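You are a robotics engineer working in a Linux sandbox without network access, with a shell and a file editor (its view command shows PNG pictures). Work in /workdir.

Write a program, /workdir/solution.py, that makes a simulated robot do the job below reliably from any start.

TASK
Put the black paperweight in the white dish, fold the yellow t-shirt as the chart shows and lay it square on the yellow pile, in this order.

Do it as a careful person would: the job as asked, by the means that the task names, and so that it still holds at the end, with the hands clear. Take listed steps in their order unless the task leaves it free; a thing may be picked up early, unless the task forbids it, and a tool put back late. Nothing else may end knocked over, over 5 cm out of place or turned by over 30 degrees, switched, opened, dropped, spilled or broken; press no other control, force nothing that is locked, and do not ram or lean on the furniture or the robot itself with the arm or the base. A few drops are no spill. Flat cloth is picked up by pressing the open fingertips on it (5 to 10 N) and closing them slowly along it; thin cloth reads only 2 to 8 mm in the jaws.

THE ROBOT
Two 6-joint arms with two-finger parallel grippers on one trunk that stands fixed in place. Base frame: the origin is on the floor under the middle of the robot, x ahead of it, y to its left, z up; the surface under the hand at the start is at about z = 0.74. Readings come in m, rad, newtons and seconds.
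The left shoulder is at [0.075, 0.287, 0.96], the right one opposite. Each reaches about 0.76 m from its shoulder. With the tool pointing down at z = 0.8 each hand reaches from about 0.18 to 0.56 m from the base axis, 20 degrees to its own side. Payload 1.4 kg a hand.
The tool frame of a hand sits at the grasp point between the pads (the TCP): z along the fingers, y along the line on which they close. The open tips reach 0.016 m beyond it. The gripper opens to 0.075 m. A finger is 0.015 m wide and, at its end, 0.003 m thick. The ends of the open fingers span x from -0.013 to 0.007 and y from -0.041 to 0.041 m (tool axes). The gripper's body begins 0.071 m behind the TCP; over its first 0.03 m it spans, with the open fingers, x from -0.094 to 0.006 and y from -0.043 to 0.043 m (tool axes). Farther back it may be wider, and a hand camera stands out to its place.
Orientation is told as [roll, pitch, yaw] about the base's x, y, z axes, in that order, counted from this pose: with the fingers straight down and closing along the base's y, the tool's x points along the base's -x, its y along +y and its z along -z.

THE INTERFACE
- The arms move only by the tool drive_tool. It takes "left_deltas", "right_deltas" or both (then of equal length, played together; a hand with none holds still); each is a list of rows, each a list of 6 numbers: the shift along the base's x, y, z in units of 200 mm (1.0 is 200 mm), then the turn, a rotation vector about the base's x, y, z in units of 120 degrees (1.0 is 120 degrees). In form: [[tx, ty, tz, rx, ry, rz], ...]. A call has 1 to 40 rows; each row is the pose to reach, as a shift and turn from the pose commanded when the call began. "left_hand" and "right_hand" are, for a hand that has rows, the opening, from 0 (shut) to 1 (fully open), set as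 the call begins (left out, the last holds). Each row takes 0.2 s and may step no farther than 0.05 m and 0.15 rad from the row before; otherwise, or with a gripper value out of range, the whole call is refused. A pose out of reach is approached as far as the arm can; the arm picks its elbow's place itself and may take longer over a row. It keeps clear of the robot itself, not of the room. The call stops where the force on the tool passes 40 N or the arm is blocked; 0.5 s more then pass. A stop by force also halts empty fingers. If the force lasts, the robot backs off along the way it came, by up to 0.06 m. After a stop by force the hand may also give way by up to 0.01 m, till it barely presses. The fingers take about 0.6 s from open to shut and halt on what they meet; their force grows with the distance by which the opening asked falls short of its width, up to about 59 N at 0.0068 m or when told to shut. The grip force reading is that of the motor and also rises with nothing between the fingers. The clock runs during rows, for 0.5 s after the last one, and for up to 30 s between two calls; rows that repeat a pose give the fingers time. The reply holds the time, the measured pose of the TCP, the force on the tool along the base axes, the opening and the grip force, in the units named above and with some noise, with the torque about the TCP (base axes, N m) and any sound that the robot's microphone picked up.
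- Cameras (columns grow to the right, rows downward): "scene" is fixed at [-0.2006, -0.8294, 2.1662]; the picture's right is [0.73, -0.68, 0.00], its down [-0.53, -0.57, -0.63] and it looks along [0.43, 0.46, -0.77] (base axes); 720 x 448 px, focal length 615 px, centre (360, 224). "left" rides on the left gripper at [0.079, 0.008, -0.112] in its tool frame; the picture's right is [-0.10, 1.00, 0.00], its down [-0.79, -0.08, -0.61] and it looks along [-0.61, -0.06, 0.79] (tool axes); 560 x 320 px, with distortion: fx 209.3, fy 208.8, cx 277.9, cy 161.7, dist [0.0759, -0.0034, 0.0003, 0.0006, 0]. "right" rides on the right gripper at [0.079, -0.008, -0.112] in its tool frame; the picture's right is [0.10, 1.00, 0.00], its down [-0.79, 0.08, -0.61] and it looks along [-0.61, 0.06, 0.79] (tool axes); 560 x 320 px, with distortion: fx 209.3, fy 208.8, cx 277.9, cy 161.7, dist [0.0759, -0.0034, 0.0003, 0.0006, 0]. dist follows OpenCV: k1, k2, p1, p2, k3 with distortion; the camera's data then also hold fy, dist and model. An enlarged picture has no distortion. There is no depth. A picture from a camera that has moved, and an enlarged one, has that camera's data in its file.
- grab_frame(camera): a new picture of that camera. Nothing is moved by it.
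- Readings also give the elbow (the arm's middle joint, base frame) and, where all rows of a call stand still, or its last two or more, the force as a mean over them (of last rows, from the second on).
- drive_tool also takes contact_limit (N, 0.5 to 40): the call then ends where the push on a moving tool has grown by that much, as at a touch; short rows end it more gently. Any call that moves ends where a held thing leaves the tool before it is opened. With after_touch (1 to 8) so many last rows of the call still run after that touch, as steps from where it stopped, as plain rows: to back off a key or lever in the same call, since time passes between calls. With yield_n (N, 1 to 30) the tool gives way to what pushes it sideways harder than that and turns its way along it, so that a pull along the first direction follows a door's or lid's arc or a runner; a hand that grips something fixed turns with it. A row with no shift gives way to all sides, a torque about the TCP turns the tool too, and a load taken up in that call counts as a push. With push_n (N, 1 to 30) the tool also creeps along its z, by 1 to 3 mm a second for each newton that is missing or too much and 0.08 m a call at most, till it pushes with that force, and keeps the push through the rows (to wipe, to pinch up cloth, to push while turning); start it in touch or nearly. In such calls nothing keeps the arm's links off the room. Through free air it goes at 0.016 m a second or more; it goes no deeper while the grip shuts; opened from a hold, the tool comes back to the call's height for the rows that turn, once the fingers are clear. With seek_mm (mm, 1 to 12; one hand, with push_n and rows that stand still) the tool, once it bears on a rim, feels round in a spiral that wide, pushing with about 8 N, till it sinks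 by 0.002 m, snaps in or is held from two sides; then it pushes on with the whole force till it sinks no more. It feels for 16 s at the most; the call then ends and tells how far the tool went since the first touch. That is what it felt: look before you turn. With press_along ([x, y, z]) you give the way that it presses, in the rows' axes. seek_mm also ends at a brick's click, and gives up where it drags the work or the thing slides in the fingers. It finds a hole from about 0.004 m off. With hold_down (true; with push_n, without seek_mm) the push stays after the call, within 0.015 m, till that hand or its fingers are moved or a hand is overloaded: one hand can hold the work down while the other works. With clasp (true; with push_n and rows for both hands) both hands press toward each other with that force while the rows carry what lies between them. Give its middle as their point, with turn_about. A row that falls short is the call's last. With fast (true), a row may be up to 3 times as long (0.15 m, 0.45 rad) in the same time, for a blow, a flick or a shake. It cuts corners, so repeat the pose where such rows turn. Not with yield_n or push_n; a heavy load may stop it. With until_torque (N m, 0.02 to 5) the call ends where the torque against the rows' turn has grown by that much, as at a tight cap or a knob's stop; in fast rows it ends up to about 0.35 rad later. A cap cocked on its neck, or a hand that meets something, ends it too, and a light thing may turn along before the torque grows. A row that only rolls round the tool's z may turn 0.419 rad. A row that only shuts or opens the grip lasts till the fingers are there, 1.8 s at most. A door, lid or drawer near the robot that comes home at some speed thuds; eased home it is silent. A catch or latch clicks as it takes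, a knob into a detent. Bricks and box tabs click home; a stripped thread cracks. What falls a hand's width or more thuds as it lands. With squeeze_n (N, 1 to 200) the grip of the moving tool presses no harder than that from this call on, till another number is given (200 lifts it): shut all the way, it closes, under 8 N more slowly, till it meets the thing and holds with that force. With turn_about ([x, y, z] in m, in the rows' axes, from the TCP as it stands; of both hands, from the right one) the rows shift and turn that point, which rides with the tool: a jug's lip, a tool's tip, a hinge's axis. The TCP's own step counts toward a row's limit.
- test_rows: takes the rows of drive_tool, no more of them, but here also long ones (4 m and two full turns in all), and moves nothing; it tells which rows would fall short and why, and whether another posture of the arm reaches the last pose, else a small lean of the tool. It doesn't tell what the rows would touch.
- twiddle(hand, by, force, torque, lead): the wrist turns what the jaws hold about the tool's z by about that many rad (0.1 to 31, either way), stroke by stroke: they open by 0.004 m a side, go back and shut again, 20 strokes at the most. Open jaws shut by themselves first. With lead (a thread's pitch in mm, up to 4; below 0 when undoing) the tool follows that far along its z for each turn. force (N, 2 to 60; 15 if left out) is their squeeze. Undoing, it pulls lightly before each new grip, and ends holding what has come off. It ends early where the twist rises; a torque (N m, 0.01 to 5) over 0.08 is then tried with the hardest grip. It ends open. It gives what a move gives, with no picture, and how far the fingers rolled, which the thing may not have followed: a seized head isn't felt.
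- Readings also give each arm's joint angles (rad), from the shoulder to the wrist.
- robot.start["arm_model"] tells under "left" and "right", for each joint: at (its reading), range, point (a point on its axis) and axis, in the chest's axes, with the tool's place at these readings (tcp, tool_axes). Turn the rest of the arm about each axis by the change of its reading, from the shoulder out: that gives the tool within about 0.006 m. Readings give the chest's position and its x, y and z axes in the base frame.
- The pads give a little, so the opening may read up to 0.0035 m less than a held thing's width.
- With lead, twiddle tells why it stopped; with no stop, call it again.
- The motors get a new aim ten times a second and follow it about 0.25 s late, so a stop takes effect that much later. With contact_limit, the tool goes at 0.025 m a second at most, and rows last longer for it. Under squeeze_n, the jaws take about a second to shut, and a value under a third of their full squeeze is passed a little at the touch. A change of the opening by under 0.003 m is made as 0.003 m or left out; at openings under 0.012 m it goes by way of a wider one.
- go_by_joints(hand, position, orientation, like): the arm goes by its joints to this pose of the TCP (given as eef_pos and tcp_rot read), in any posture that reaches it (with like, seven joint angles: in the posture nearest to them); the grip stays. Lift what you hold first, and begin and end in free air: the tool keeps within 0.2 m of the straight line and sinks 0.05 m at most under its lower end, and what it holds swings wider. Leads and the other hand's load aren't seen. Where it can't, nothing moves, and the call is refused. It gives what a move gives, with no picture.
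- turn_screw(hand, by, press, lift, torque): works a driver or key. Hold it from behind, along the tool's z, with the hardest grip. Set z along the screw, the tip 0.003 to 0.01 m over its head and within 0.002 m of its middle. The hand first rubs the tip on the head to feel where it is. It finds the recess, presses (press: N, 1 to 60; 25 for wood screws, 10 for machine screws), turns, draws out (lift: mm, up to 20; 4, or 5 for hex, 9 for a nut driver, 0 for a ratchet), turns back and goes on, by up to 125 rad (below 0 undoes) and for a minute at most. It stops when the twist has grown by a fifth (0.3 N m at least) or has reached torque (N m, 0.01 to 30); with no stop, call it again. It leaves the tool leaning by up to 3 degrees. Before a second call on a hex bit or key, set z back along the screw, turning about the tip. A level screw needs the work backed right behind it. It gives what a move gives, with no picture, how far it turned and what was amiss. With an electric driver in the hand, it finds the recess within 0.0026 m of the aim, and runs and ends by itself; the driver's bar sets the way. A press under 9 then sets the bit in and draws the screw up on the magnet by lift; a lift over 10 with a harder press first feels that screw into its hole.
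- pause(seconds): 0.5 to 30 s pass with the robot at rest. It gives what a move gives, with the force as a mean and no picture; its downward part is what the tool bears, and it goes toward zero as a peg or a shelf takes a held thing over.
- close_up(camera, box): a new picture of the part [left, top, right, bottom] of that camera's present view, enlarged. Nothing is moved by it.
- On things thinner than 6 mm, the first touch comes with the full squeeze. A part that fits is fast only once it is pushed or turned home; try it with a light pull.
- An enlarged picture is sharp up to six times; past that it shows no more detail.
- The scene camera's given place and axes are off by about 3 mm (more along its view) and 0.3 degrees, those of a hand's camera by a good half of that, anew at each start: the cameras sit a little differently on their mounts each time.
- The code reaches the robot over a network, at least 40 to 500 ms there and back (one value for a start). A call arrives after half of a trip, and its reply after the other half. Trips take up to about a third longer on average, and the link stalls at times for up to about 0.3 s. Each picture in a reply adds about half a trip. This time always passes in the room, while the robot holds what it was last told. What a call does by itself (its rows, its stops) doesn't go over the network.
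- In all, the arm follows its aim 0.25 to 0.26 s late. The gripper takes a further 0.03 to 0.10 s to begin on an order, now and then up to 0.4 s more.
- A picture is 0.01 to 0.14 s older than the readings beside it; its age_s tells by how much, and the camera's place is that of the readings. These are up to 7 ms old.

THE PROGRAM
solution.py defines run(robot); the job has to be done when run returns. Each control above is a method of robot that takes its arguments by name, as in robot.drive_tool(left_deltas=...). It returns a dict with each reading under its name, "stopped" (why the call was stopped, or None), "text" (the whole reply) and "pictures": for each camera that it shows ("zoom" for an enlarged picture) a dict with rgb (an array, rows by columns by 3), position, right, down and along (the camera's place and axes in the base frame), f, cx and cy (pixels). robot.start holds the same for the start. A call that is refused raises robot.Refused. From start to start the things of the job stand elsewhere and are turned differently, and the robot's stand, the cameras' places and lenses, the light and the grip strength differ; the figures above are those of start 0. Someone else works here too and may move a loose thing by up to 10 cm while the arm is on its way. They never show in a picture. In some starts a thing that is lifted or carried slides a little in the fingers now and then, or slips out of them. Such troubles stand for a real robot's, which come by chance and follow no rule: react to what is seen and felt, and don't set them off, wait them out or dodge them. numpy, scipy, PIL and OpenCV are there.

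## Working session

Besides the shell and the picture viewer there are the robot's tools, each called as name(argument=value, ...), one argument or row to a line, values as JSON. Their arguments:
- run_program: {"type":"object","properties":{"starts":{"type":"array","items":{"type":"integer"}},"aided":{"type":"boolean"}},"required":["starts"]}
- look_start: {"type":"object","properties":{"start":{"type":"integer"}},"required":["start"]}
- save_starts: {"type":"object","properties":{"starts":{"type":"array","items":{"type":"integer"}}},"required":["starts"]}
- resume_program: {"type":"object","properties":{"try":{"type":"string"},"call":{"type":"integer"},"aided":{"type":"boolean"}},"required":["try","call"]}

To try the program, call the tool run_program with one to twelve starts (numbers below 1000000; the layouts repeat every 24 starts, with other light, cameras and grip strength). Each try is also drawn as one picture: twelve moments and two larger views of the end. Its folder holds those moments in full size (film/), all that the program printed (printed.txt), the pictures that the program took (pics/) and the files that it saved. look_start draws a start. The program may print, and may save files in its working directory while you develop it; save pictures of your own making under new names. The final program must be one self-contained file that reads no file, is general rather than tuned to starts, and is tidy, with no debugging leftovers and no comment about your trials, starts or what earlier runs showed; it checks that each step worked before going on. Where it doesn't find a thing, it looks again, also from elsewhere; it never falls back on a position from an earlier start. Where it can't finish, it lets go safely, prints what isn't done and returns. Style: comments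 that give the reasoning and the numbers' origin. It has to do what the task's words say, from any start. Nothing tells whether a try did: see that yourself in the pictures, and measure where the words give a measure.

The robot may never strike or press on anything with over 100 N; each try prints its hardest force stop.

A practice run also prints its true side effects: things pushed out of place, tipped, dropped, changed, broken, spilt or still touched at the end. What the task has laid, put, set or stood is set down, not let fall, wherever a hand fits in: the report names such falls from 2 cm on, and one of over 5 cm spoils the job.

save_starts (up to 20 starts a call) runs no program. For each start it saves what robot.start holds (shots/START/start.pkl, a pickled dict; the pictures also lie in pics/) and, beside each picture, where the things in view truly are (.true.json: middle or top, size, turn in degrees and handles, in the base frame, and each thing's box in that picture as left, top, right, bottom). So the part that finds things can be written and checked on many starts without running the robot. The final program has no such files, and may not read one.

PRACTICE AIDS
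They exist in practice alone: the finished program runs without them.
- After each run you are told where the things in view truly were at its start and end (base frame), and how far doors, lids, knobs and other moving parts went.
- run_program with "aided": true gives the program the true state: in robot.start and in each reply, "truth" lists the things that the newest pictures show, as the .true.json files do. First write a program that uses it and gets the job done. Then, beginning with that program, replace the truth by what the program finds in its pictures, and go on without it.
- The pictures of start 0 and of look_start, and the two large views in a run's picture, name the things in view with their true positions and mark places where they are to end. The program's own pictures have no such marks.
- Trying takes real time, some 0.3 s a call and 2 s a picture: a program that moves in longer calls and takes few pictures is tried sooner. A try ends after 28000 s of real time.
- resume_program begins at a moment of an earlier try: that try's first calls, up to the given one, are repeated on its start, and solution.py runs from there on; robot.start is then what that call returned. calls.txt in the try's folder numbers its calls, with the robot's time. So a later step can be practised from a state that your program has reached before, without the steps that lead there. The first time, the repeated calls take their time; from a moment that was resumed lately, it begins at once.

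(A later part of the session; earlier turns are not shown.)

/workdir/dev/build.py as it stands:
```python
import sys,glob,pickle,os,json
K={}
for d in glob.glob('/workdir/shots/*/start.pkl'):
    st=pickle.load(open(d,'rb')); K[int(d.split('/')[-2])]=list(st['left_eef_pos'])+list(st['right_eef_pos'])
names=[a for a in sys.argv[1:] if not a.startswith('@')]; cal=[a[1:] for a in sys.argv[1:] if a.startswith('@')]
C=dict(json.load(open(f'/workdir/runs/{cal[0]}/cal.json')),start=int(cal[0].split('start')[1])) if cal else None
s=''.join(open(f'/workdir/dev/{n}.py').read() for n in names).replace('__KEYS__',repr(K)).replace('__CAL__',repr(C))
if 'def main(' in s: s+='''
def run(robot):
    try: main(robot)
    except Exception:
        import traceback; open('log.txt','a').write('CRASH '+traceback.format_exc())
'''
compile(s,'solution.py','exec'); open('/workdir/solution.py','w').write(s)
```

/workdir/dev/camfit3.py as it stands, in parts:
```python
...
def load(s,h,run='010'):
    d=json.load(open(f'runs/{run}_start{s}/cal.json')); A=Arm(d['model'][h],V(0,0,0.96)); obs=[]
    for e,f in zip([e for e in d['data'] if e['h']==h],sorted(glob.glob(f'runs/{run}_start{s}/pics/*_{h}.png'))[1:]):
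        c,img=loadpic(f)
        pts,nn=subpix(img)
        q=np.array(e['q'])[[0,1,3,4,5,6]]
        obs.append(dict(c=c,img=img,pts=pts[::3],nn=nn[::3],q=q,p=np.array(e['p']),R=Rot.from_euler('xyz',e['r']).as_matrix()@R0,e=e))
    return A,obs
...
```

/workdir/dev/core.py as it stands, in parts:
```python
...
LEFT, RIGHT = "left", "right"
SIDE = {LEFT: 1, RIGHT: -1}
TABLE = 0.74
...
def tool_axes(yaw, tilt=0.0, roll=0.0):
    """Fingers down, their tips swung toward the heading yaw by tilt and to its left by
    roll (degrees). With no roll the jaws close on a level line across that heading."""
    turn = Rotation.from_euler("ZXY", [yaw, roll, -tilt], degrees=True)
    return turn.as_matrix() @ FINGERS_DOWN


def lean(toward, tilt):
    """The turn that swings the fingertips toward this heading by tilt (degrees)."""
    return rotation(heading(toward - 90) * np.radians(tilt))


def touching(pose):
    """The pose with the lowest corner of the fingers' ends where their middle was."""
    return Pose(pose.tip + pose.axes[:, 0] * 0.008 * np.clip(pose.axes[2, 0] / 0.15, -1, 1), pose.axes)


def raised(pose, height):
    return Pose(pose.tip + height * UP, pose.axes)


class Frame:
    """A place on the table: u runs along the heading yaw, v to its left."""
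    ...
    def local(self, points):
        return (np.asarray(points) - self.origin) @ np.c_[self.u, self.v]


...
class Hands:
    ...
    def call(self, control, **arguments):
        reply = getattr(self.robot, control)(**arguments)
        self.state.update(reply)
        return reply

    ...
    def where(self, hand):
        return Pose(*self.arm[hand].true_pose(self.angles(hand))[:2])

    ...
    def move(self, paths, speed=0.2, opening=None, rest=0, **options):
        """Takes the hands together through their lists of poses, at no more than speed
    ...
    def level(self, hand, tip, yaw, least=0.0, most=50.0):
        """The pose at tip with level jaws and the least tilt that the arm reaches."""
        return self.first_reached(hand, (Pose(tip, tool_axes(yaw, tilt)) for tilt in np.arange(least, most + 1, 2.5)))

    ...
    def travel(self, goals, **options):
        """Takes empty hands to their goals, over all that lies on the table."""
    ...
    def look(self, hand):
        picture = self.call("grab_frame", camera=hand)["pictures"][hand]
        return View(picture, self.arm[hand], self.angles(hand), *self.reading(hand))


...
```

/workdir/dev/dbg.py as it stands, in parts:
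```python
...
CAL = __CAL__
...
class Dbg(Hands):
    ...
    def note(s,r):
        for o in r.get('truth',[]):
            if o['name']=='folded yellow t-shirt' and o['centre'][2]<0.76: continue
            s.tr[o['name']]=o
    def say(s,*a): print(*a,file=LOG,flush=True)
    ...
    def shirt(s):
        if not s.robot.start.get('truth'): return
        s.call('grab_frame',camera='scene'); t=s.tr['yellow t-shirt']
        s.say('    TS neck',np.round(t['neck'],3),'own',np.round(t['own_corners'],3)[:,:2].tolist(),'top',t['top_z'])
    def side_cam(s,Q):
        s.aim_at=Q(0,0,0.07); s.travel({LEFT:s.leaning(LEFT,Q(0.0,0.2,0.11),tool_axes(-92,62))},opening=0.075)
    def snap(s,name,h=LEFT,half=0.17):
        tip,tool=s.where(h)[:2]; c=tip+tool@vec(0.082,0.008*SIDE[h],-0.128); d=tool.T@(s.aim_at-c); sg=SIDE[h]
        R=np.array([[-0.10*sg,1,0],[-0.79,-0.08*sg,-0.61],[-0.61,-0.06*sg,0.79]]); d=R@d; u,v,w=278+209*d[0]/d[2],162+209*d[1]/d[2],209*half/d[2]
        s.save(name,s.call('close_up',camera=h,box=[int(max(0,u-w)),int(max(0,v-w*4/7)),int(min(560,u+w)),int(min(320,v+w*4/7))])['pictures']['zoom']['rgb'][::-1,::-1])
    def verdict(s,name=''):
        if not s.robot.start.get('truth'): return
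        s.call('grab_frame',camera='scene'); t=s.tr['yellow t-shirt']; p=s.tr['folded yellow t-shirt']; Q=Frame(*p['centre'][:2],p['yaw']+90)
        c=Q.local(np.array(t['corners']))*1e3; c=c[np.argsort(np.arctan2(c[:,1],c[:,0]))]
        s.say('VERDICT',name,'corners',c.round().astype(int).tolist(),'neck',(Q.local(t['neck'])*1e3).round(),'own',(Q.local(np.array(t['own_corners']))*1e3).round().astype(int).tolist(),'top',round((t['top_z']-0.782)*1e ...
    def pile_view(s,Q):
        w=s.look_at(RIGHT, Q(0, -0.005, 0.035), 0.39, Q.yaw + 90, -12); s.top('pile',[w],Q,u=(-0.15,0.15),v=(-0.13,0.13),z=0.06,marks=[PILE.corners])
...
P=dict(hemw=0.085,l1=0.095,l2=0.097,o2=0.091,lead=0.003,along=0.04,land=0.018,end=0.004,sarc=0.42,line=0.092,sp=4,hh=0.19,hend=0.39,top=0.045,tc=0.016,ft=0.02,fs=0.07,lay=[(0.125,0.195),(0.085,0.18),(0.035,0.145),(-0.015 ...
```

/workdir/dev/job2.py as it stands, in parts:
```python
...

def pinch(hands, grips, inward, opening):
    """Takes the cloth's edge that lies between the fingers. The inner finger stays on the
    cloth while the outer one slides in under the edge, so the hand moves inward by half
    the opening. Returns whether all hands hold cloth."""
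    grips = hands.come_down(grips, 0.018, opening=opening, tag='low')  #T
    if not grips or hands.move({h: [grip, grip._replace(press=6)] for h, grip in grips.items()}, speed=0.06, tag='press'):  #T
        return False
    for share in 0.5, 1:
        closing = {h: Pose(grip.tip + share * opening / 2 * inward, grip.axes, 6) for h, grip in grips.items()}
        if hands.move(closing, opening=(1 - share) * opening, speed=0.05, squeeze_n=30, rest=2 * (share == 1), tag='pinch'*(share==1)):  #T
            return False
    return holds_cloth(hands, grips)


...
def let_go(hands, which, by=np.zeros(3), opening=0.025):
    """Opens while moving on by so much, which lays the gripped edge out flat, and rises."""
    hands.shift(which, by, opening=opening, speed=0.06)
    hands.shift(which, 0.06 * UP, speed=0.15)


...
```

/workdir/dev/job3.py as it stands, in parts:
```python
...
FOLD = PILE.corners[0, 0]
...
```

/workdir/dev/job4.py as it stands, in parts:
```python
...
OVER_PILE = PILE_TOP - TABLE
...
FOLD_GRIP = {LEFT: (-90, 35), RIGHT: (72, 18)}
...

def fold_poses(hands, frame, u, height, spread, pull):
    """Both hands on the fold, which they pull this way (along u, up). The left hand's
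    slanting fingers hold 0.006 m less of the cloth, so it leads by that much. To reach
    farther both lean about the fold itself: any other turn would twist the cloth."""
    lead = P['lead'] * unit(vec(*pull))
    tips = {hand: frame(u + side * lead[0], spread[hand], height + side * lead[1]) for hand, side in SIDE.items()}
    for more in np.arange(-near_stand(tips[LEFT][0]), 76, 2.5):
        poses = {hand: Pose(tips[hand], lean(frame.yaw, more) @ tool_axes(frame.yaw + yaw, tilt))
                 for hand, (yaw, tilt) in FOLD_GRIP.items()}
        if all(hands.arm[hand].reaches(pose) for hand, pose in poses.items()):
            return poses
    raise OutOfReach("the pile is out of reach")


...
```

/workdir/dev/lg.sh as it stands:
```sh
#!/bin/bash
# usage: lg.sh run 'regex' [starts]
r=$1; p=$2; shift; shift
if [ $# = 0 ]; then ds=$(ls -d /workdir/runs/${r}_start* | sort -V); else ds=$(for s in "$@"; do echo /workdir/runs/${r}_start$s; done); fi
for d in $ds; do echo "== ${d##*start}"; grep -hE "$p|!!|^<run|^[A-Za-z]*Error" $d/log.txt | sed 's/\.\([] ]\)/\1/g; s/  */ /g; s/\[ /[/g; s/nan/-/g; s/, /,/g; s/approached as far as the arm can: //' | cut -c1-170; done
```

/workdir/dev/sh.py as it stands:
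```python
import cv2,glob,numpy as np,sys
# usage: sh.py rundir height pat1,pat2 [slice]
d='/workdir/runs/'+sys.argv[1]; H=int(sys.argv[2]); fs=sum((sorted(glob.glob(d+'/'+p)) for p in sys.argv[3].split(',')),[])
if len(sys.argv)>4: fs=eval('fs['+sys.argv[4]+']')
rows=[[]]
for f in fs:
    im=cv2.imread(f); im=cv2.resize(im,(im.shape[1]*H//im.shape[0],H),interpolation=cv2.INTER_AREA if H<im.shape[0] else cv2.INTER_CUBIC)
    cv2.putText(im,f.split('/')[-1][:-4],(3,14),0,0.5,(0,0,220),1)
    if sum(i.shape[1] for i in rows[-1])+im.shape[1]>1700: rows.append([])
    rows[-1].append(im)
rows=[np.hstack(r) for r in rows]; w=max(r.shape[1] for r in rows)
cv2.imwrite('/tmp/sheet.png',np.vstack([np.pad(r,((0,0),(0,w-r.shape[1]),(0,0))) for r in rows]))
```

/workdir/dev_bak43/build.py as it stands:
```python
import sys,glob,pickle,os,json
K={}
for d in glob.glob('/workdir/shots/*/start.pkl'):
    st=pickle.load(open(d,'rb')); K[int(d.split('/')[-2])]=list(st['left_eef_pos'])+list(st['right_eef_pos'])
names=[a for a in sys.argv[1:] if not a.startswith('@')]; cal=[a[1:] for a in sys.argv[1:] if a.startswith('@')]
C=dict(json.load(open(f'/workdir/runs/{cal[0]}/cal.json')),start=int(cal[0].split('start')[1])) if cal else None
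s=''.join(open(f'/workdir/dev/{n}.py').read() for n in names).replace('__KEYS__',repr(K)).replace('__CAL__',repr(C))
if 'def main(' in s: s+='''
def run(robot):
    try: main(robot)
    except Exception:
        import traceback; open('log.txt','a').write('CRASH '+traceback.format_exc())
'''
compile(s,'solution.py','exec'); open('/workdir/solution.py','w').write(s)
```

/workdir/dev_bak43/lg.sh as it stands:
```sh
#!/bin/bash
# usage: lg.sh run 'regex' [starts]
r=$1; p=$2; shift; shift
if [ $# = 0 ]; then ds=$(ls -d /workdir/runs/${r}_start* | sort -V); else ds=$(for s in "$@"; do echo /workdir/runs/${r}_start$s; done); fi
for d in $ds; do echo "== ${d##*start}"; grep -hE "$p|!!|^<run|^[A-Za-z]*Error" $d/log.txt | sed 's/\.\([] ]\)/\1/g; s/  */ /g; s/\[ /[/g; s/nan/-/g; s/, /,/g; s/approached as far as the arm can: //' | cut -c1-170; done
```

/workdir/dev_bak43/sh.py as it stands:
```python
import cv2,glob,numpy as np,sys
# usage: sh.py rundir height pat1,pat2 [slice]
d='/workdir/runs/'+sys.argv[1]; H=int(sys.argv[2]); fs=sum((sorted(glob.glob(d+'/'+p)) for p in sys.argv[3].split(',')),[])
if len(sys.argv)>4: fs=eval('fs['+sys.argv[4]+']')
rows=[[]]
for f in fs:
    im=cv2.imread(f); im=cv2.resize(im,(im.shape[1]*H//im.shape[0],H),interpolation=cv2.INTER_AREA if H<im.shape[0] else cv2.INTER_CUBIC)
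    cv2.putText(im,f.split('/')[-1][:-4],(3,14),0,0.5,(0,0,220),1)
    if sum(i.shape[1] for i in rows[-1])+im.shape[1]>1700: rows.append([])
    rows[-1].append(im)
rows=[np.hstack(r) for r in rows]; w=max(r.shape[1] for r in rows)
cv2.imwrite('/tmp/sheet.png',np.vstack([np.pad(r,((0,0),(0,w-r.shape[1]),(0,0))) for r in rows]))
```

```bash
cd /workdir; cut -c1-200 runs/045_start9/log.txt; python3 dev/sh.py 045_start9 320 '*_z.png'
```

```text
[2] low    t=208 w=12 l [0.488 0.117 0.774] e=[-4  1 -2] 1d F=[0 0 2] o=44.5 | r [ 0.491 -0.01   0.775] e=[-2  1  1] 0d F=[0 0 2] o=45.1
[4] press  t=210 w=39 l [0.492 0.116 0.751] e=[-3  2  3] 0d F=[-1  1 10] o=44.5 | r [ 0.494 -0.012  0.747] e=[-2  0  2] 1d F=[-1  0  8] o=44.9
[6] pinch  t=212 w=72 l [0.484 0.112 0.752] e=[12 -3  5] 3d F=[ 3 -1  6] o=5.8 | r [ 0.483 -0.007  0.748] e=[9 5 3] 2d F=[2 1 6] o=4.9
OWN pinched 10 [[-153, 74, 25], [-165, -54, 36], [-177, 3, 2]]
OWN  60 [[-143, 74, 25], [-157, -55, 29], [-167, 4, 2]]
OWN  151 [[-74, 83, 21], [-100, -46, 17], [-91, 12, 2]]
OWN  179 [[-34, 88, 13], [-67, -42, 13], [-48, 4, 2]]
OWN  209 [[-30, 93, 42], [-43, -36, 14], [4, -2, 3]]
OWN  248 [[-24, 90, 79], [-34, -37, 47], [14, -7, 42]]
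OWN sp-0.015 246 [[-31, 88, 80], [-32, -36, 42], [11, -10, 37]]
OWN sp0.006 250 [[-19, 93, 81], [-29, -45, 41], [12, -4, 42]]
OWN sp0 248 [[-19, 92, 80], [-27, -46, 41], [7, -6, 42]]
OWN yaw20 248 [[-35, 92, 82], [-28, -42, 39], [4, -4, 40]]
OWN yaw-20 247 [[-14, 91, 76], [-28, -48, 40], [4, -10, 40]]
OWN yaw0 248 [[-21, 96, 79], [-27, -46, 38], [9, -5, 40]]
OWN roll15 246 [[-15, 104, 78], [-32, -62, 43], [18, -11, 46]]
OWN roll-15 247 [[-21, 80, 73], [-20, -35, 40], [39, -8, 41]]
OWN roll0 247 [[-22, 92, 75], [-28, -50, 39], [22, -9, 40]]
OWN lean35 248 [[-2, 96, 72], [2, -46, 34], [46, -5, 45]]
OWN lean0 247 [[-29, 96, 75], [-36, -52, 39], [11, -13, 38]]
```

View /tmp/sheet.png

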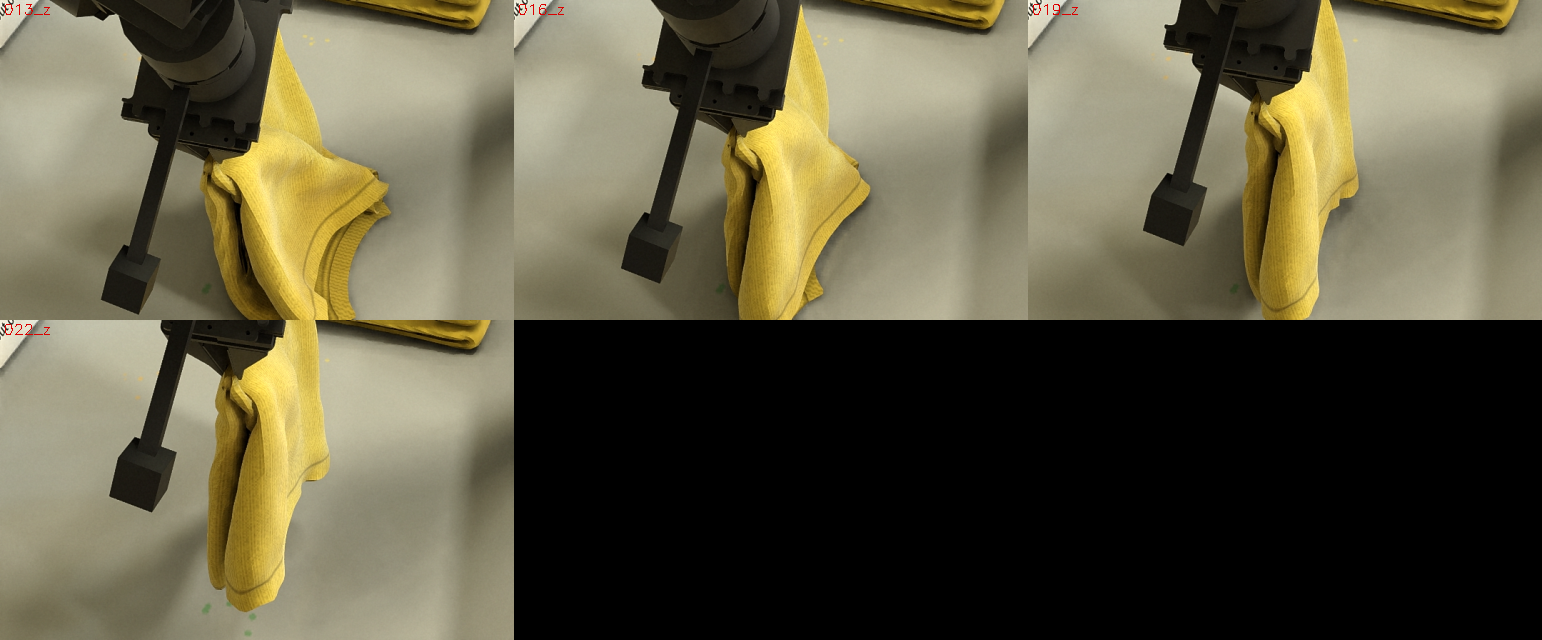

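```bash
cd /workdir; python3 - <<'E'
def sub(f,a,b):
    s=open(f).read(); assert s.count(a)==1,(f,a,s.count(a)); open(f,'w').write(s.replace(a,b))
j='dev/job2.py'
sub(j,'def pinch(hands, grips, inward, opening):','def pinch(hands, grips, inward, opening, lag=0.0):')
sub(j,'grip.tip + share * opening / 2 * inward','grip.tip + (share * opening / 2 + lag) * inward')
j='dev/job4.py'
sub(j,'def fold_poses(hands, frame, u, height, spread, pull):','def fold_poses(hands, frame, u, height, spread, pull, toe=0):')
sub(j,'''lean(frame.yaw, more) @ tool_axes(frame.yaw + yaw, tilt))''','''lean(frame.yaw, more) @ lean(frame.yaw - SIDE[hand] * 90, toe) @ tool_axes(frame.yaw + yaw, tilt))''')
E
cat > dev/e29.py <<'E'

def own(b,F,tag):
    b.call('grab_frame',camera='scene'); t=b.tr['yellow t-shirt']; o=np.array(t['own_corners'][:2]+[t['neck']])
    c=(b.where(LEFT).tip+b.where(RIGHT).tip)/2; L=np.c_[F.local(o)-F.local(c),o[:,2]-TABLE]
    b.say('OWN',tag,round((c[2]-TABLE)*1e3),(L*1e3).round().astype(int).tolist())
def take_fold(hands,package,grip=FOLD_GRIP):
    opening = P['top']; edge = Frame(*package(FOLD, 0)[:2], (package.yaw % 360) - 180)
    grips = {hand: touching(hands.level(hand, edge(-P['tc'], SIDE[hand] * P['fs'], 0.003), edge.yaw + yaw, tilt)) for hand, (yaw, tilt) in grip.items()}
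    hands.travel({hand: raised(grip, 0.08) for hand, grip in grips.items()}, opening=opening); own(hands,edge,'before')
    pinch(hands, grips, -edge.u, opening, P['lag'])
    return edge,{hand: edge.local(hands.where(hand).tip)[1] + side * P.get('taut2', 0.004) for hand, side in SIDE.items()}
def main(robot):
    exec(open('/workdir/dev/var.txt').read()) if False else None
    P.update(VAR)
    b=Dbg(robot); F=Frame(*CAL['spun']); Q=Frame(*CAL['pile']); E,spread=take_fold(b,F); own(b,E,'pinched')
    def go(F,way,neck,speed=0.12):
        poses=[fold_poses(b,F,u,h,spread,(u-neck,h),toe*P['toe']) for u,h,toe in way]
        b.move({k:[p[k] for p in poses] for k in SIDE},speed=speed,rest=1); own(b,F,'')
    go(E,[(-0.05,0.06,0.5),(-0.09,0.15,1),(-0.1,0.26,1)],-0.1)
    go(Q,[(0.125,OVER_PILE+0.215,1)],0.125,0.15)
    lay=[(u,OVER_PILE+h,t) for (u,h),t in zip(P['lay'],(1,1,1,0.7,0.3,0))]
    go(Q,lay[:3],0.125,0.1); go(Q,lay[3:],0.125,0.1)
    let_go(b, SIDE, -P['ft'] * Q.u, 0.04); b.verdict('laid'); b.side_cam(Q); b.pile_view(Q); b.snap('laid',half=0.15)
E
sed -i '/exec(open/d' dev/e29.py; echo "VAR=dict(lag=0.012,toe=15)" > dev/var.py
python3 dev/build.py core see dbg job1 job2 job3 job4 var e29 @044_start9
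```

```text
(no output)
```

resume_program(
  try="044_start9",
  call=116,
  aided=true,
)

```text
start 9: the program ran to its end; ended at 233 s after 25 calls; force stops 0; side effects: none; picture: runs/046_start9/film.png
truly, at the start (base frame, m): black paperweight middle [0.338, -0.316, 0.794], turned -94.0 degrees; tee dish top [0.555, -0.308, 0.744], turned -91.0 degrees; yellow t-shirt middle [0.476, 0.14, 0.742], its own corners (two of the hem, then the upper outer ends) [[0.245, -0.027, 0.742], [0.245, 0.306, 0.742], [0.591, 0.392, 0.743], [0.591, -0.113, 0.743]], the middle of its top edge [0.679, 0.14, 0.742], 100% lying open; folded yellow t-shirt middle [0.355, -0.321, 0.771], turned -93.0 degrees; folded yellow t-shirt middle [0.354, -0.32, 0.75], turned -95.0 degrees; white dish middle [0.555, -0.308, 0.748], turned -91.0 degrees
truly, at the end (base frame, m): black paperweight middle [0.549, -0.311, 0.756], turned -93.0 degrees; tee dish top [0.555, -0.308, 0.744], turned -91.0 degrees; yellow t-shirt middle [0.344, -0.317, 0.794], its own corners (two of the hem, then the upper outer ends) [[0.411, -0.21, 0.758], [0.428, -0.366, 0.794], [0.414, -0.296, 0.786], [0.394, -0.363, 0.802]], the middle of its top edge [0.455, -0.339, 0.783], 31% lying open; folded yellow t-shirt middle [0.355, -0.321, 0.771], turned -93.0 degrees; folded yellow t-shirt middle [0.354, -0.32, 0.75], turned -95.0 degrees; white dish middle [0.555, -0.308, 0.748], turned -91.0 degrees; folding chart middle [0.773, -0.216, 0.873], turned -95.0 degrees
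```

```bash
cd /workdir; cut -c1-200 runs/046_start9/log.txt; python3 dev/sh.py 046_start9 320 '*_pile.png,*_laid.png'
```

```text
OWN before 85 [[-182, 51, 24], [-173, -70, 31], [-191, -2, 2]]
[3] low    t=208 w=13 l [0.488 0.117 0.774] e=[-3  1 -2] 1d F=[0 0 2] o=44.5 | r [ 0.491 -0.01   0.774] e=[-3  1  1] 1d F=[1 0 0] o=45.1
[5] press  t=210 w=30 l [0.492 0.116 0.751] e=[-2  2  3] 0d F=[-1  0 10] o=44.4 | r [ 0.495 -0.011  0.747] e=[-2  1  2] 0d F=[0 0 8] o=44.9
[7] pinch  t=212 w=54 l [0.476 0.112 0.752] e=[16 -2  5] 4d F=[3 0 6] o=5.6 | r [ 0.476 -0.007  0.749] e=[13  5  3] 3d F=[2 1 5] o=4.8
OWN pinched 11 [[-159, 64, 24], [-159, -61, 34], [-174, 4, 2]]
OWN  256 [[-42, 69, 85], [-35, -35, 48], [14, -7, 48]]
OWN  248 [[-15, 82, 74], [-32, -21, 43], [25, -7, 47]]
OWN  186 [[38, 86, 48], [58, -30, 43], [87, -10, 3]]
OWN  73 [[136, 116, 19], [161, -39, 55], [187, -12, 43]]
VERDICT laid corners [[-108, -78], [89, -109], [97, 89], [-105, 89]] neck [101. -13.] own [[50, 114], [75, -41], [58, 28], [41, -40]] top 34
```

View /tmp/sheet.png

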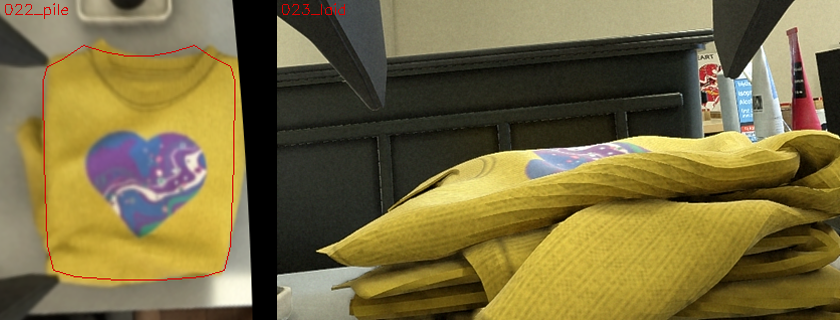

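```bash
cd /workdir; sed -i 's/lean(frame.yaw - SIDE\[hand\] \* 90, toe)/lean(frame.yaw - SIDE[hand] * 90, toe * P["toe"][hand])/' dev/job4.py; sed -i "s/toe\*P\['toe'\]/toe/" dev/e29.py; echo "VAR=dict(lag=0.012,toe={LEFT:25,RIGHT:8},fs=0.055)" > dev/var.py
python3 dev/build.py core see dbg job1 job2 job3 job4 var e29 @044_start9
```

```text
(no output)
```

resume_program(
  try="044_start9",
  call=116,
  aided=true,
)

```text
start 9: the program ran to its end; ended at 234 s after 25 calls; force stops 0; side effects: none; picture: runs/047_start9/film.png
truly, at the start (base frame, m): black paperweight middle [0.338, -0.316, 0.794], turned -94.0 degrees; tee dish top [0.555, -0.308, 0.744], turned -91.0 degrees; yellow t-shirt middle [0.476, 0.14, 0.742], its own corners (two of the hem, then the upper outer ends) [[0.245, -0.027, 0.742], [0.245, 0.306, 0.742], [0.591, 0.392, 0.743], [0.591, -0.113, 0.743]], the middle of its top edge [0.679, 0.14, 0.742], 100% lying open; folded yellow t-shirt middle [0.355, -0.321, 0.771], turned -93.0 degrees; folded yellow t-shirt middle [0.354, -0.32, 0.75], turned -95.0 degrees; white dish middle [0.555, -0.308, 0.748], turned -91.0 degrees
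truly, at the end (base frame, m): black paperweight middle [0.549, -0.311, 0.756], turned -93.0 degrees; tee dish top [0.555, -0.308, 0.744], turned -91.0 degrees; yellow t-shirt middle [0.339, -0.321, 0.797], its own corners (two of the hem, then the upper outer ends) [[0.421, -0.25, 0.791], [0.433, -0.38, 0.785], [0.403, -0.275, 0.79], [0.369, -0.36, 0.799]], the middle of its top edge [0.458, -0.346, 0.783], 28% lying open; folded yellow t-shirt middle [0.355, -0.321, 0.771], turned -93.0 degrees; folded yellow t-shirt middle [0.354, -0.32, 0.75], turned -95.0 degrees; white dish middle [0.555, -0.308, 0.748], turned -91.0 degrees; folding chart middle [0.773, -0.216, 0.873], turned -95.0 degrees
```

```bash
cd /workdir; cut -c1-200 runs/047_start9/log.txt; python3 dev/sh.py 047_start9 320 '*_pile.png,*_laid.png'
```

```text
OWN before 84 [[-181, 50, 24], [-172, -71, 31], [-190, -3, 2]]
[3] low    t=208 w=15 l [0.485 0.101 0.774] e=[-6  0 -1] 1d F=[-1  0  2] o=44.5 | r [0.491 0.004 0.774] e=[-3  0  1] 1d F=[1 0 0] o=45.1
[5] press  t=210 w=35 l [0.493 0.1   0.75 ] e=[-5  0  2] 1d F=[0 0 9] o=44.5 | r [0.497 0.003 0.748] e=[ 1 -1  3] 0d F=[-1 -1  8] o=44.9
[7] pinch  t=213 w=68 l [0.475 0.097 0.753] e=[12 -3  5] 3d F=[2 0 6] o=6.8 | r [0.477 0.009 0.749] e=[15  5  4] 3d F=[2 1 5] o=4.1
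OWN pinched 11 [[-155, 64, 25], [-156, -56, 38], [-173, 6, 2]]
OWN  260 [[-47, 63, 100], [-41, -46, 52], [1, -9, 53]]
OWN  250 [[-13, 67, 81], [-20, -32, 43], [22, -2, 50]]
OWN  186 [[30, 58, 44], [65, -35, 43], [96, -13, 6]]
OWN  74 [[146, 76, 51], [164, -52, 46], [187, -17, 43]]
VERDICT laid corners [[-109, -78], [98, -99], [111, 52], [-106, 80]] neck [104. -20.] own [[62, 74], [81, -55], [46, 48], [16, -38]] top 42
```

View /tmp/sheet.png

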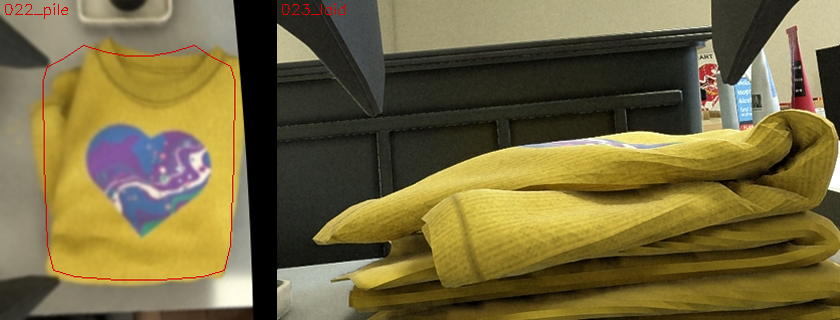

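```bash
cd /workdir; dev/lg.sh 044 'watch|right edge|strip \[|sleeve' | sed 's/ watch / /' | awk '/strip/{if(p)next;p=1}/^==/{p=0}1' | sed -E 's/\] \[[^]]*\]$/]/' | cut -c1-110
```

```text
== 1
 sleeve left 1.0 [-2 -9] 0.3
 right [132 123 114 105 98 87 85 82] [170 169 168 167 -]
 right [110 108 103 96 91 86 86 86] [168 166 166 165 -]
 right [98 97 94 91 88 82 85 88] [167 166 166 165 -]
 right [80 82 82 80 78 77 82 89] [165 165 165 165 -]
 right edge [85 82 82 81 81 82 85 88] 0.92
 sleeve left 0.84 [0 2] -0.2
 right [111 105 100 97 - - 100 100] [75 78 77 75 74]
 right [112 105 101 99 - - 102 101] [73 77 76 74 73]
 right [92 87 89 88 - - 98 98] [75 78 77 76 74]
 strip [85 86 87 87 88 89 93 92] [85 - 82 82 82 83 83 85] [170 - 169 168 170 172 176 178] 1.0 0.004
== 2
 sleeve left 1.0 [-2 -8] -0.2
 right [132 123 117 108 102 91 90 88] [169 167 166 164 -]
 right [111 110 104 98 92 87 90 93] [168 167 166 165 -]
 right [98 98 95 93 91 86 90 95] [168 167 166 164 -]
 right [85 85 84 83 84 82 88 94] [170 169 168 167 -]
 right edge [94 94 93 92 90 88 90 92] 0.69
 sleeve left 0.86 [2 0] -0.6
 right [118 111 108 101 - - - 97] [85 87 87 87 85]
 right [103 97 92 91 - - - 96] [84 87 87 88 86]
 right [101 96 91 90 - - - 96] [84 86 87 88 86]
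 right [85 83 84 84 - - - 94] [84 87 88 89 87]
 strip [78 80 82 84 85 84 83 84] [93 - 94 94 94 94 - 99] [171 - 176 178 179 178 - 183] 1.0 0.0
 !![131] STOP stopped in row 2 (left hand): the held thing left the tool; the commanded pose is now the measur
 !![131] stopped in row 2 (left hand): the held thing left the tool; the commanded pose is now the measured on
<run_path>.Trouble: the fold could not be pinched
== 3
 sleeve left 1.0 [-0 -4] 0.8
 right [- - 111 109 99 96 93 91] [165 163 161 161 -]
 right [98 98 98 95 - - 91 91] [165 163 162 161 -]
 right [- - - - - - 87 88] [167 165 164 164 -]
 right edge [97 94 91 90 87 83 81 79] 0.94
 sleeve left 0.89 [-0 5] -1.1
 right [119 110 106 100 - - - 95] [88 89 88 85 -]
 right [97 85 82 81 - - 87 90] [86 89 89 87 -]
 strip [86 85 84 82 81 79 80 80] [96 - 94 95 96 93 - 89] [182 - 178 177 176 172 - 169] 1.0 0.009
== 4
 sleeve right 0.99 [0.996 -1.026] -0.5
 left [116 107 97 92 - - 96 -] [160 160 159 159 158]
 left [114 103 91 88 - - 92 -] [159 159 159 159 158]
 left [110 101 92 90 - - 90 -] [158 159 159 159 159]
 left [98 91 81 80 - - 89 -] [159 159 159 159 160]
 right edge [87 81 80 80 81 83 85 91] 0.93
 sleeve left 0.81 [-1 4] 1.5
 right [96 97 97 96 - - 94 93] [76 76 77 78 79]
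 strip [98 97 97 95 94 92 92 93] [85 82 86 88 89 90 90 93] [183 179 183 183 184 182 182 186] 1.0 0.006
== 9
 sleeve left 1.0 [-3 -5] 0.6
 right [111 109 104 100 99 91 91 90] [165 164 163 161 -]
 right [100 99 97 92 89 86 89 92] [163 162 161 160 -]
 right [91 91 90 88 87 85 88 92] [163 162 161 160 -]
 right edge [98 94 93 91 87 84 84 83] 0.94
 sleeve left 0.87 [1 2] 0.0
 right [117 110 104 99 - - - 98] [91 90 88 83 77]
 right [94 87 88 87 - - - 97] [90 91 87 83 77]
 right [84 83 86 86 - - - 96] [91 91 88 84 78]
 strip [77 80 83 86 90 91 93 97] [98 - 91 90 86 82 79 75] [175 - 174 176 176 173 173 172] 1.0 0.003
== 10
 sleeve right 1.0 [3 0] -0.7
 left [119 109 102 96 - - 91 -] [163 163 162 162 161]
 left [116 103 93 87 - - 85 -] [162 163 163 164 164]
 left [116 107 95 86 - - 82 -] [160 162 164 166 168]
 left [119 111 94 85 - - 80 -] [157 160 163 167 170]
 right edge [106 98 94 94 94 95 97 99] 0.86
 sleeve left 0.83 [4 0] 1.3
 right [118 111 105 99 - - 96 96] [91 91 91 92 92]
 right [115 105 95 90 - - 90 89] [90 90 92 95 96]
 right [117 109 96 87 - - 86 87] [88 89 92 96 98]
 right [- 112 98 89 - - 83 84] [85 88 92 96 99]
 strip [- 101 95 89 85 81 77 77] [- - 100 102 107 110 - 119] [- - 195 192 191 191 - 196] 1.0 0.036
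== 11
 sleeve left 1.0 [0 -8] 0.2
 right [129 123 116 109 101 93 89 87] [167 166 164 164 -]
 right [106 102 98 95 94 89 87 88] [167 166 165 165 -]
 right [99 98 96 94 90 85 87 88] [166 165 164 165 -]
 right [84 85 83 81 80 79 82 86] [169 168 167 167 -]
 right edge [88 85 87 86 85 85 84 82] 0.89
 sleeve left 0.84 [5 -3] -1.6
 right [116 109 105 100 - - 94 93] [82 83 82 80 79]
 right [89 82 85 84 - - 92 92] [81 82 81 80 79]
 strip [85 85 86 86 87 87 90 92] [88 85 86 85 84 84 84 83] [172 170 172 171 170 172 174 176] 1.0 0.005
== 24
 sleeve left 1.0 [4 -6] -0.4
 right [113 109 107 101 97 94 93 91] [168 168 166 166 -]
 right [99 98 96 96 95 90 92 94] [165 165 164 163 -]
 right [83 85 85 85 86 87 93 98] [166 165 164 163 -]
 right edge [88 85 87 88 88 87 90 93] 0.93
 sleeve left 0.86 [-1 3] 0.2
 right [126 118 108 105 - - 95 94] [81 81 81 81 81]
 right [107 101 95 91 - - 90 90] [80 81 82 83 83]
 right [101 91 87 89 - - 87 86] [80 82 84 85 85]
 strip [98 96 94 92 90 88 85 82] [87 87 92 95 97 97 98 100] [186 183 186 186 186 185 183 182] 1.0 0.008
```

```bash
cd /workdir; python3 - <<'E'
import pickle,cv2,numpy as np,glob
fs=['runs/044_start10/111_left.pkl']+sorted(glob.glob('runs/044_start3/05[0-9]_right.pkl')+glob.glob('runs/044_start3/04[5-9]_right.pkl'))[-1:]+sorted(glob.glob('runs/044_start4/*.pkl'))[-5:-3]+sorted(glob.glob('runs/044_start11/*.pkl'))[-5:-3]
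print(fs)
ims=[pickle.load(open(f,'rb'))['pic']['rgb'][...,::-1] for f in fs]
cv2.imwrite('/tmp/sheet.png',np.vstack([np.hstack(ims[i:i+2]) for i in (0,2,4)]))
E
grep -A12 "MARK strip" runs/044_start10/log.txt | cut -c1-150 | tail -9; grep -B3 -A12 "MARK spun" runs/044_start2/log.txt | cut -c1-200 | head -12
```

```text
['runs/044_start10/111_left.pkl', 'runs/044_start3/053_right.pkl', 'runs/044_start4/128_left.pkl', 'runs/044_start4/129_right.pkl', 'runs/044_start11/130_left.pkl', 'runs/044_start11/131_right.pkl']
[95] press  t=163 w=750 l [0.309 0.16  0.747] e=[-2  1  2] 1d F=[-2  1 15] o=32.5 | r [0.302 0.02  0.748] e=[-2 -4  3] 1d F=[-1 -2 12] o=33.3
[97] pinch  t=166 w=786 l [0.321 0.158 0.747] e=[-5 -1  3] 1d F=[-4  0 15] o=3.8 | r [0.315 0.022 0.748] e=[-4 -3  3] 1d F=[-2 -2 10] o=4.2
    spread {'left': np.float64(0.06997395705484721), 'right': np.float64(-0.07107095437559467)}
[98] hem    t=169 w=820 l [0.258 0.159 0.933] e=[1 1 3] 1d F=[ 1  1 -2] o=3.8 | r [0.264 0.017 0.933] e=[1 0 3] 1d F=[ 0  0 -2] o=4.2
[99] hem    t=171 w=846 l [0.434 0.167 0.878] e=[-1  1 -2] 0d F=[-4  1  0] o=3.8 | r [0.44  0.024 0.876] e=[-1 -1 -4] 0d F=[-5 -2  0] o=4.2
    collar left [435.   0.] -1.6 1.0
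    collar right [436.   1.] -1.4 1.0
    neck [0.574 0.103 0.74 ] 1.0
[102] hem    t=173 w=872 l [0.49  0.167 0.823] e=[-6 -2 -2] 1d F=[-6  1  0] o=3.8 | r [0.5   0.028 0.823] e=[-3 -1 -2] 1d F=[-4 -3 -1] o=4.2
MARK pile call 121
[124] wiped  t=228 w=1151 l [0.391 0.049 0.792] e=[ 1 -1 -3] 0d F=[ 0 -1 -2] o=74.5
    package [94. 93. 90. 90. 91.] [88. 86. 89. 90. 90.] fold [-2.  2.  1.] 0.84 183.5
MARK spun call 126
[128] low    t=238 w=1170 l [0.472 0.124 0.774] e=[-4  2 -2] 1d F=[0 0 2] o=44.6 | r [ 0.483 -0.004  0.775] e=[-2  0  1] 1d F=[0 0 2] o=45.4
[130] press  t=240 w=1198 l [0.478 0.121 0.752] e=[-1  1  5] 0d F=[ 1  1 10] o=44.6 | r [ 0.487 -0.005  0.751] e=[-1 -1  6] 0d F=[-1 -1 10] o=45.4
   !![131] STOP stopped in row 2 (left hand): the held thing left the tool; the commanded pose is now the measured one
   !![131] stopped in row 2 (left hand): the held thing left the tool; the commanded pose is now the measured one
CRASH Traceback (most recent call last):
  File "solution.py", line 1327, in run
    try: main(robot)
         ~~~~^^^^^^^
```

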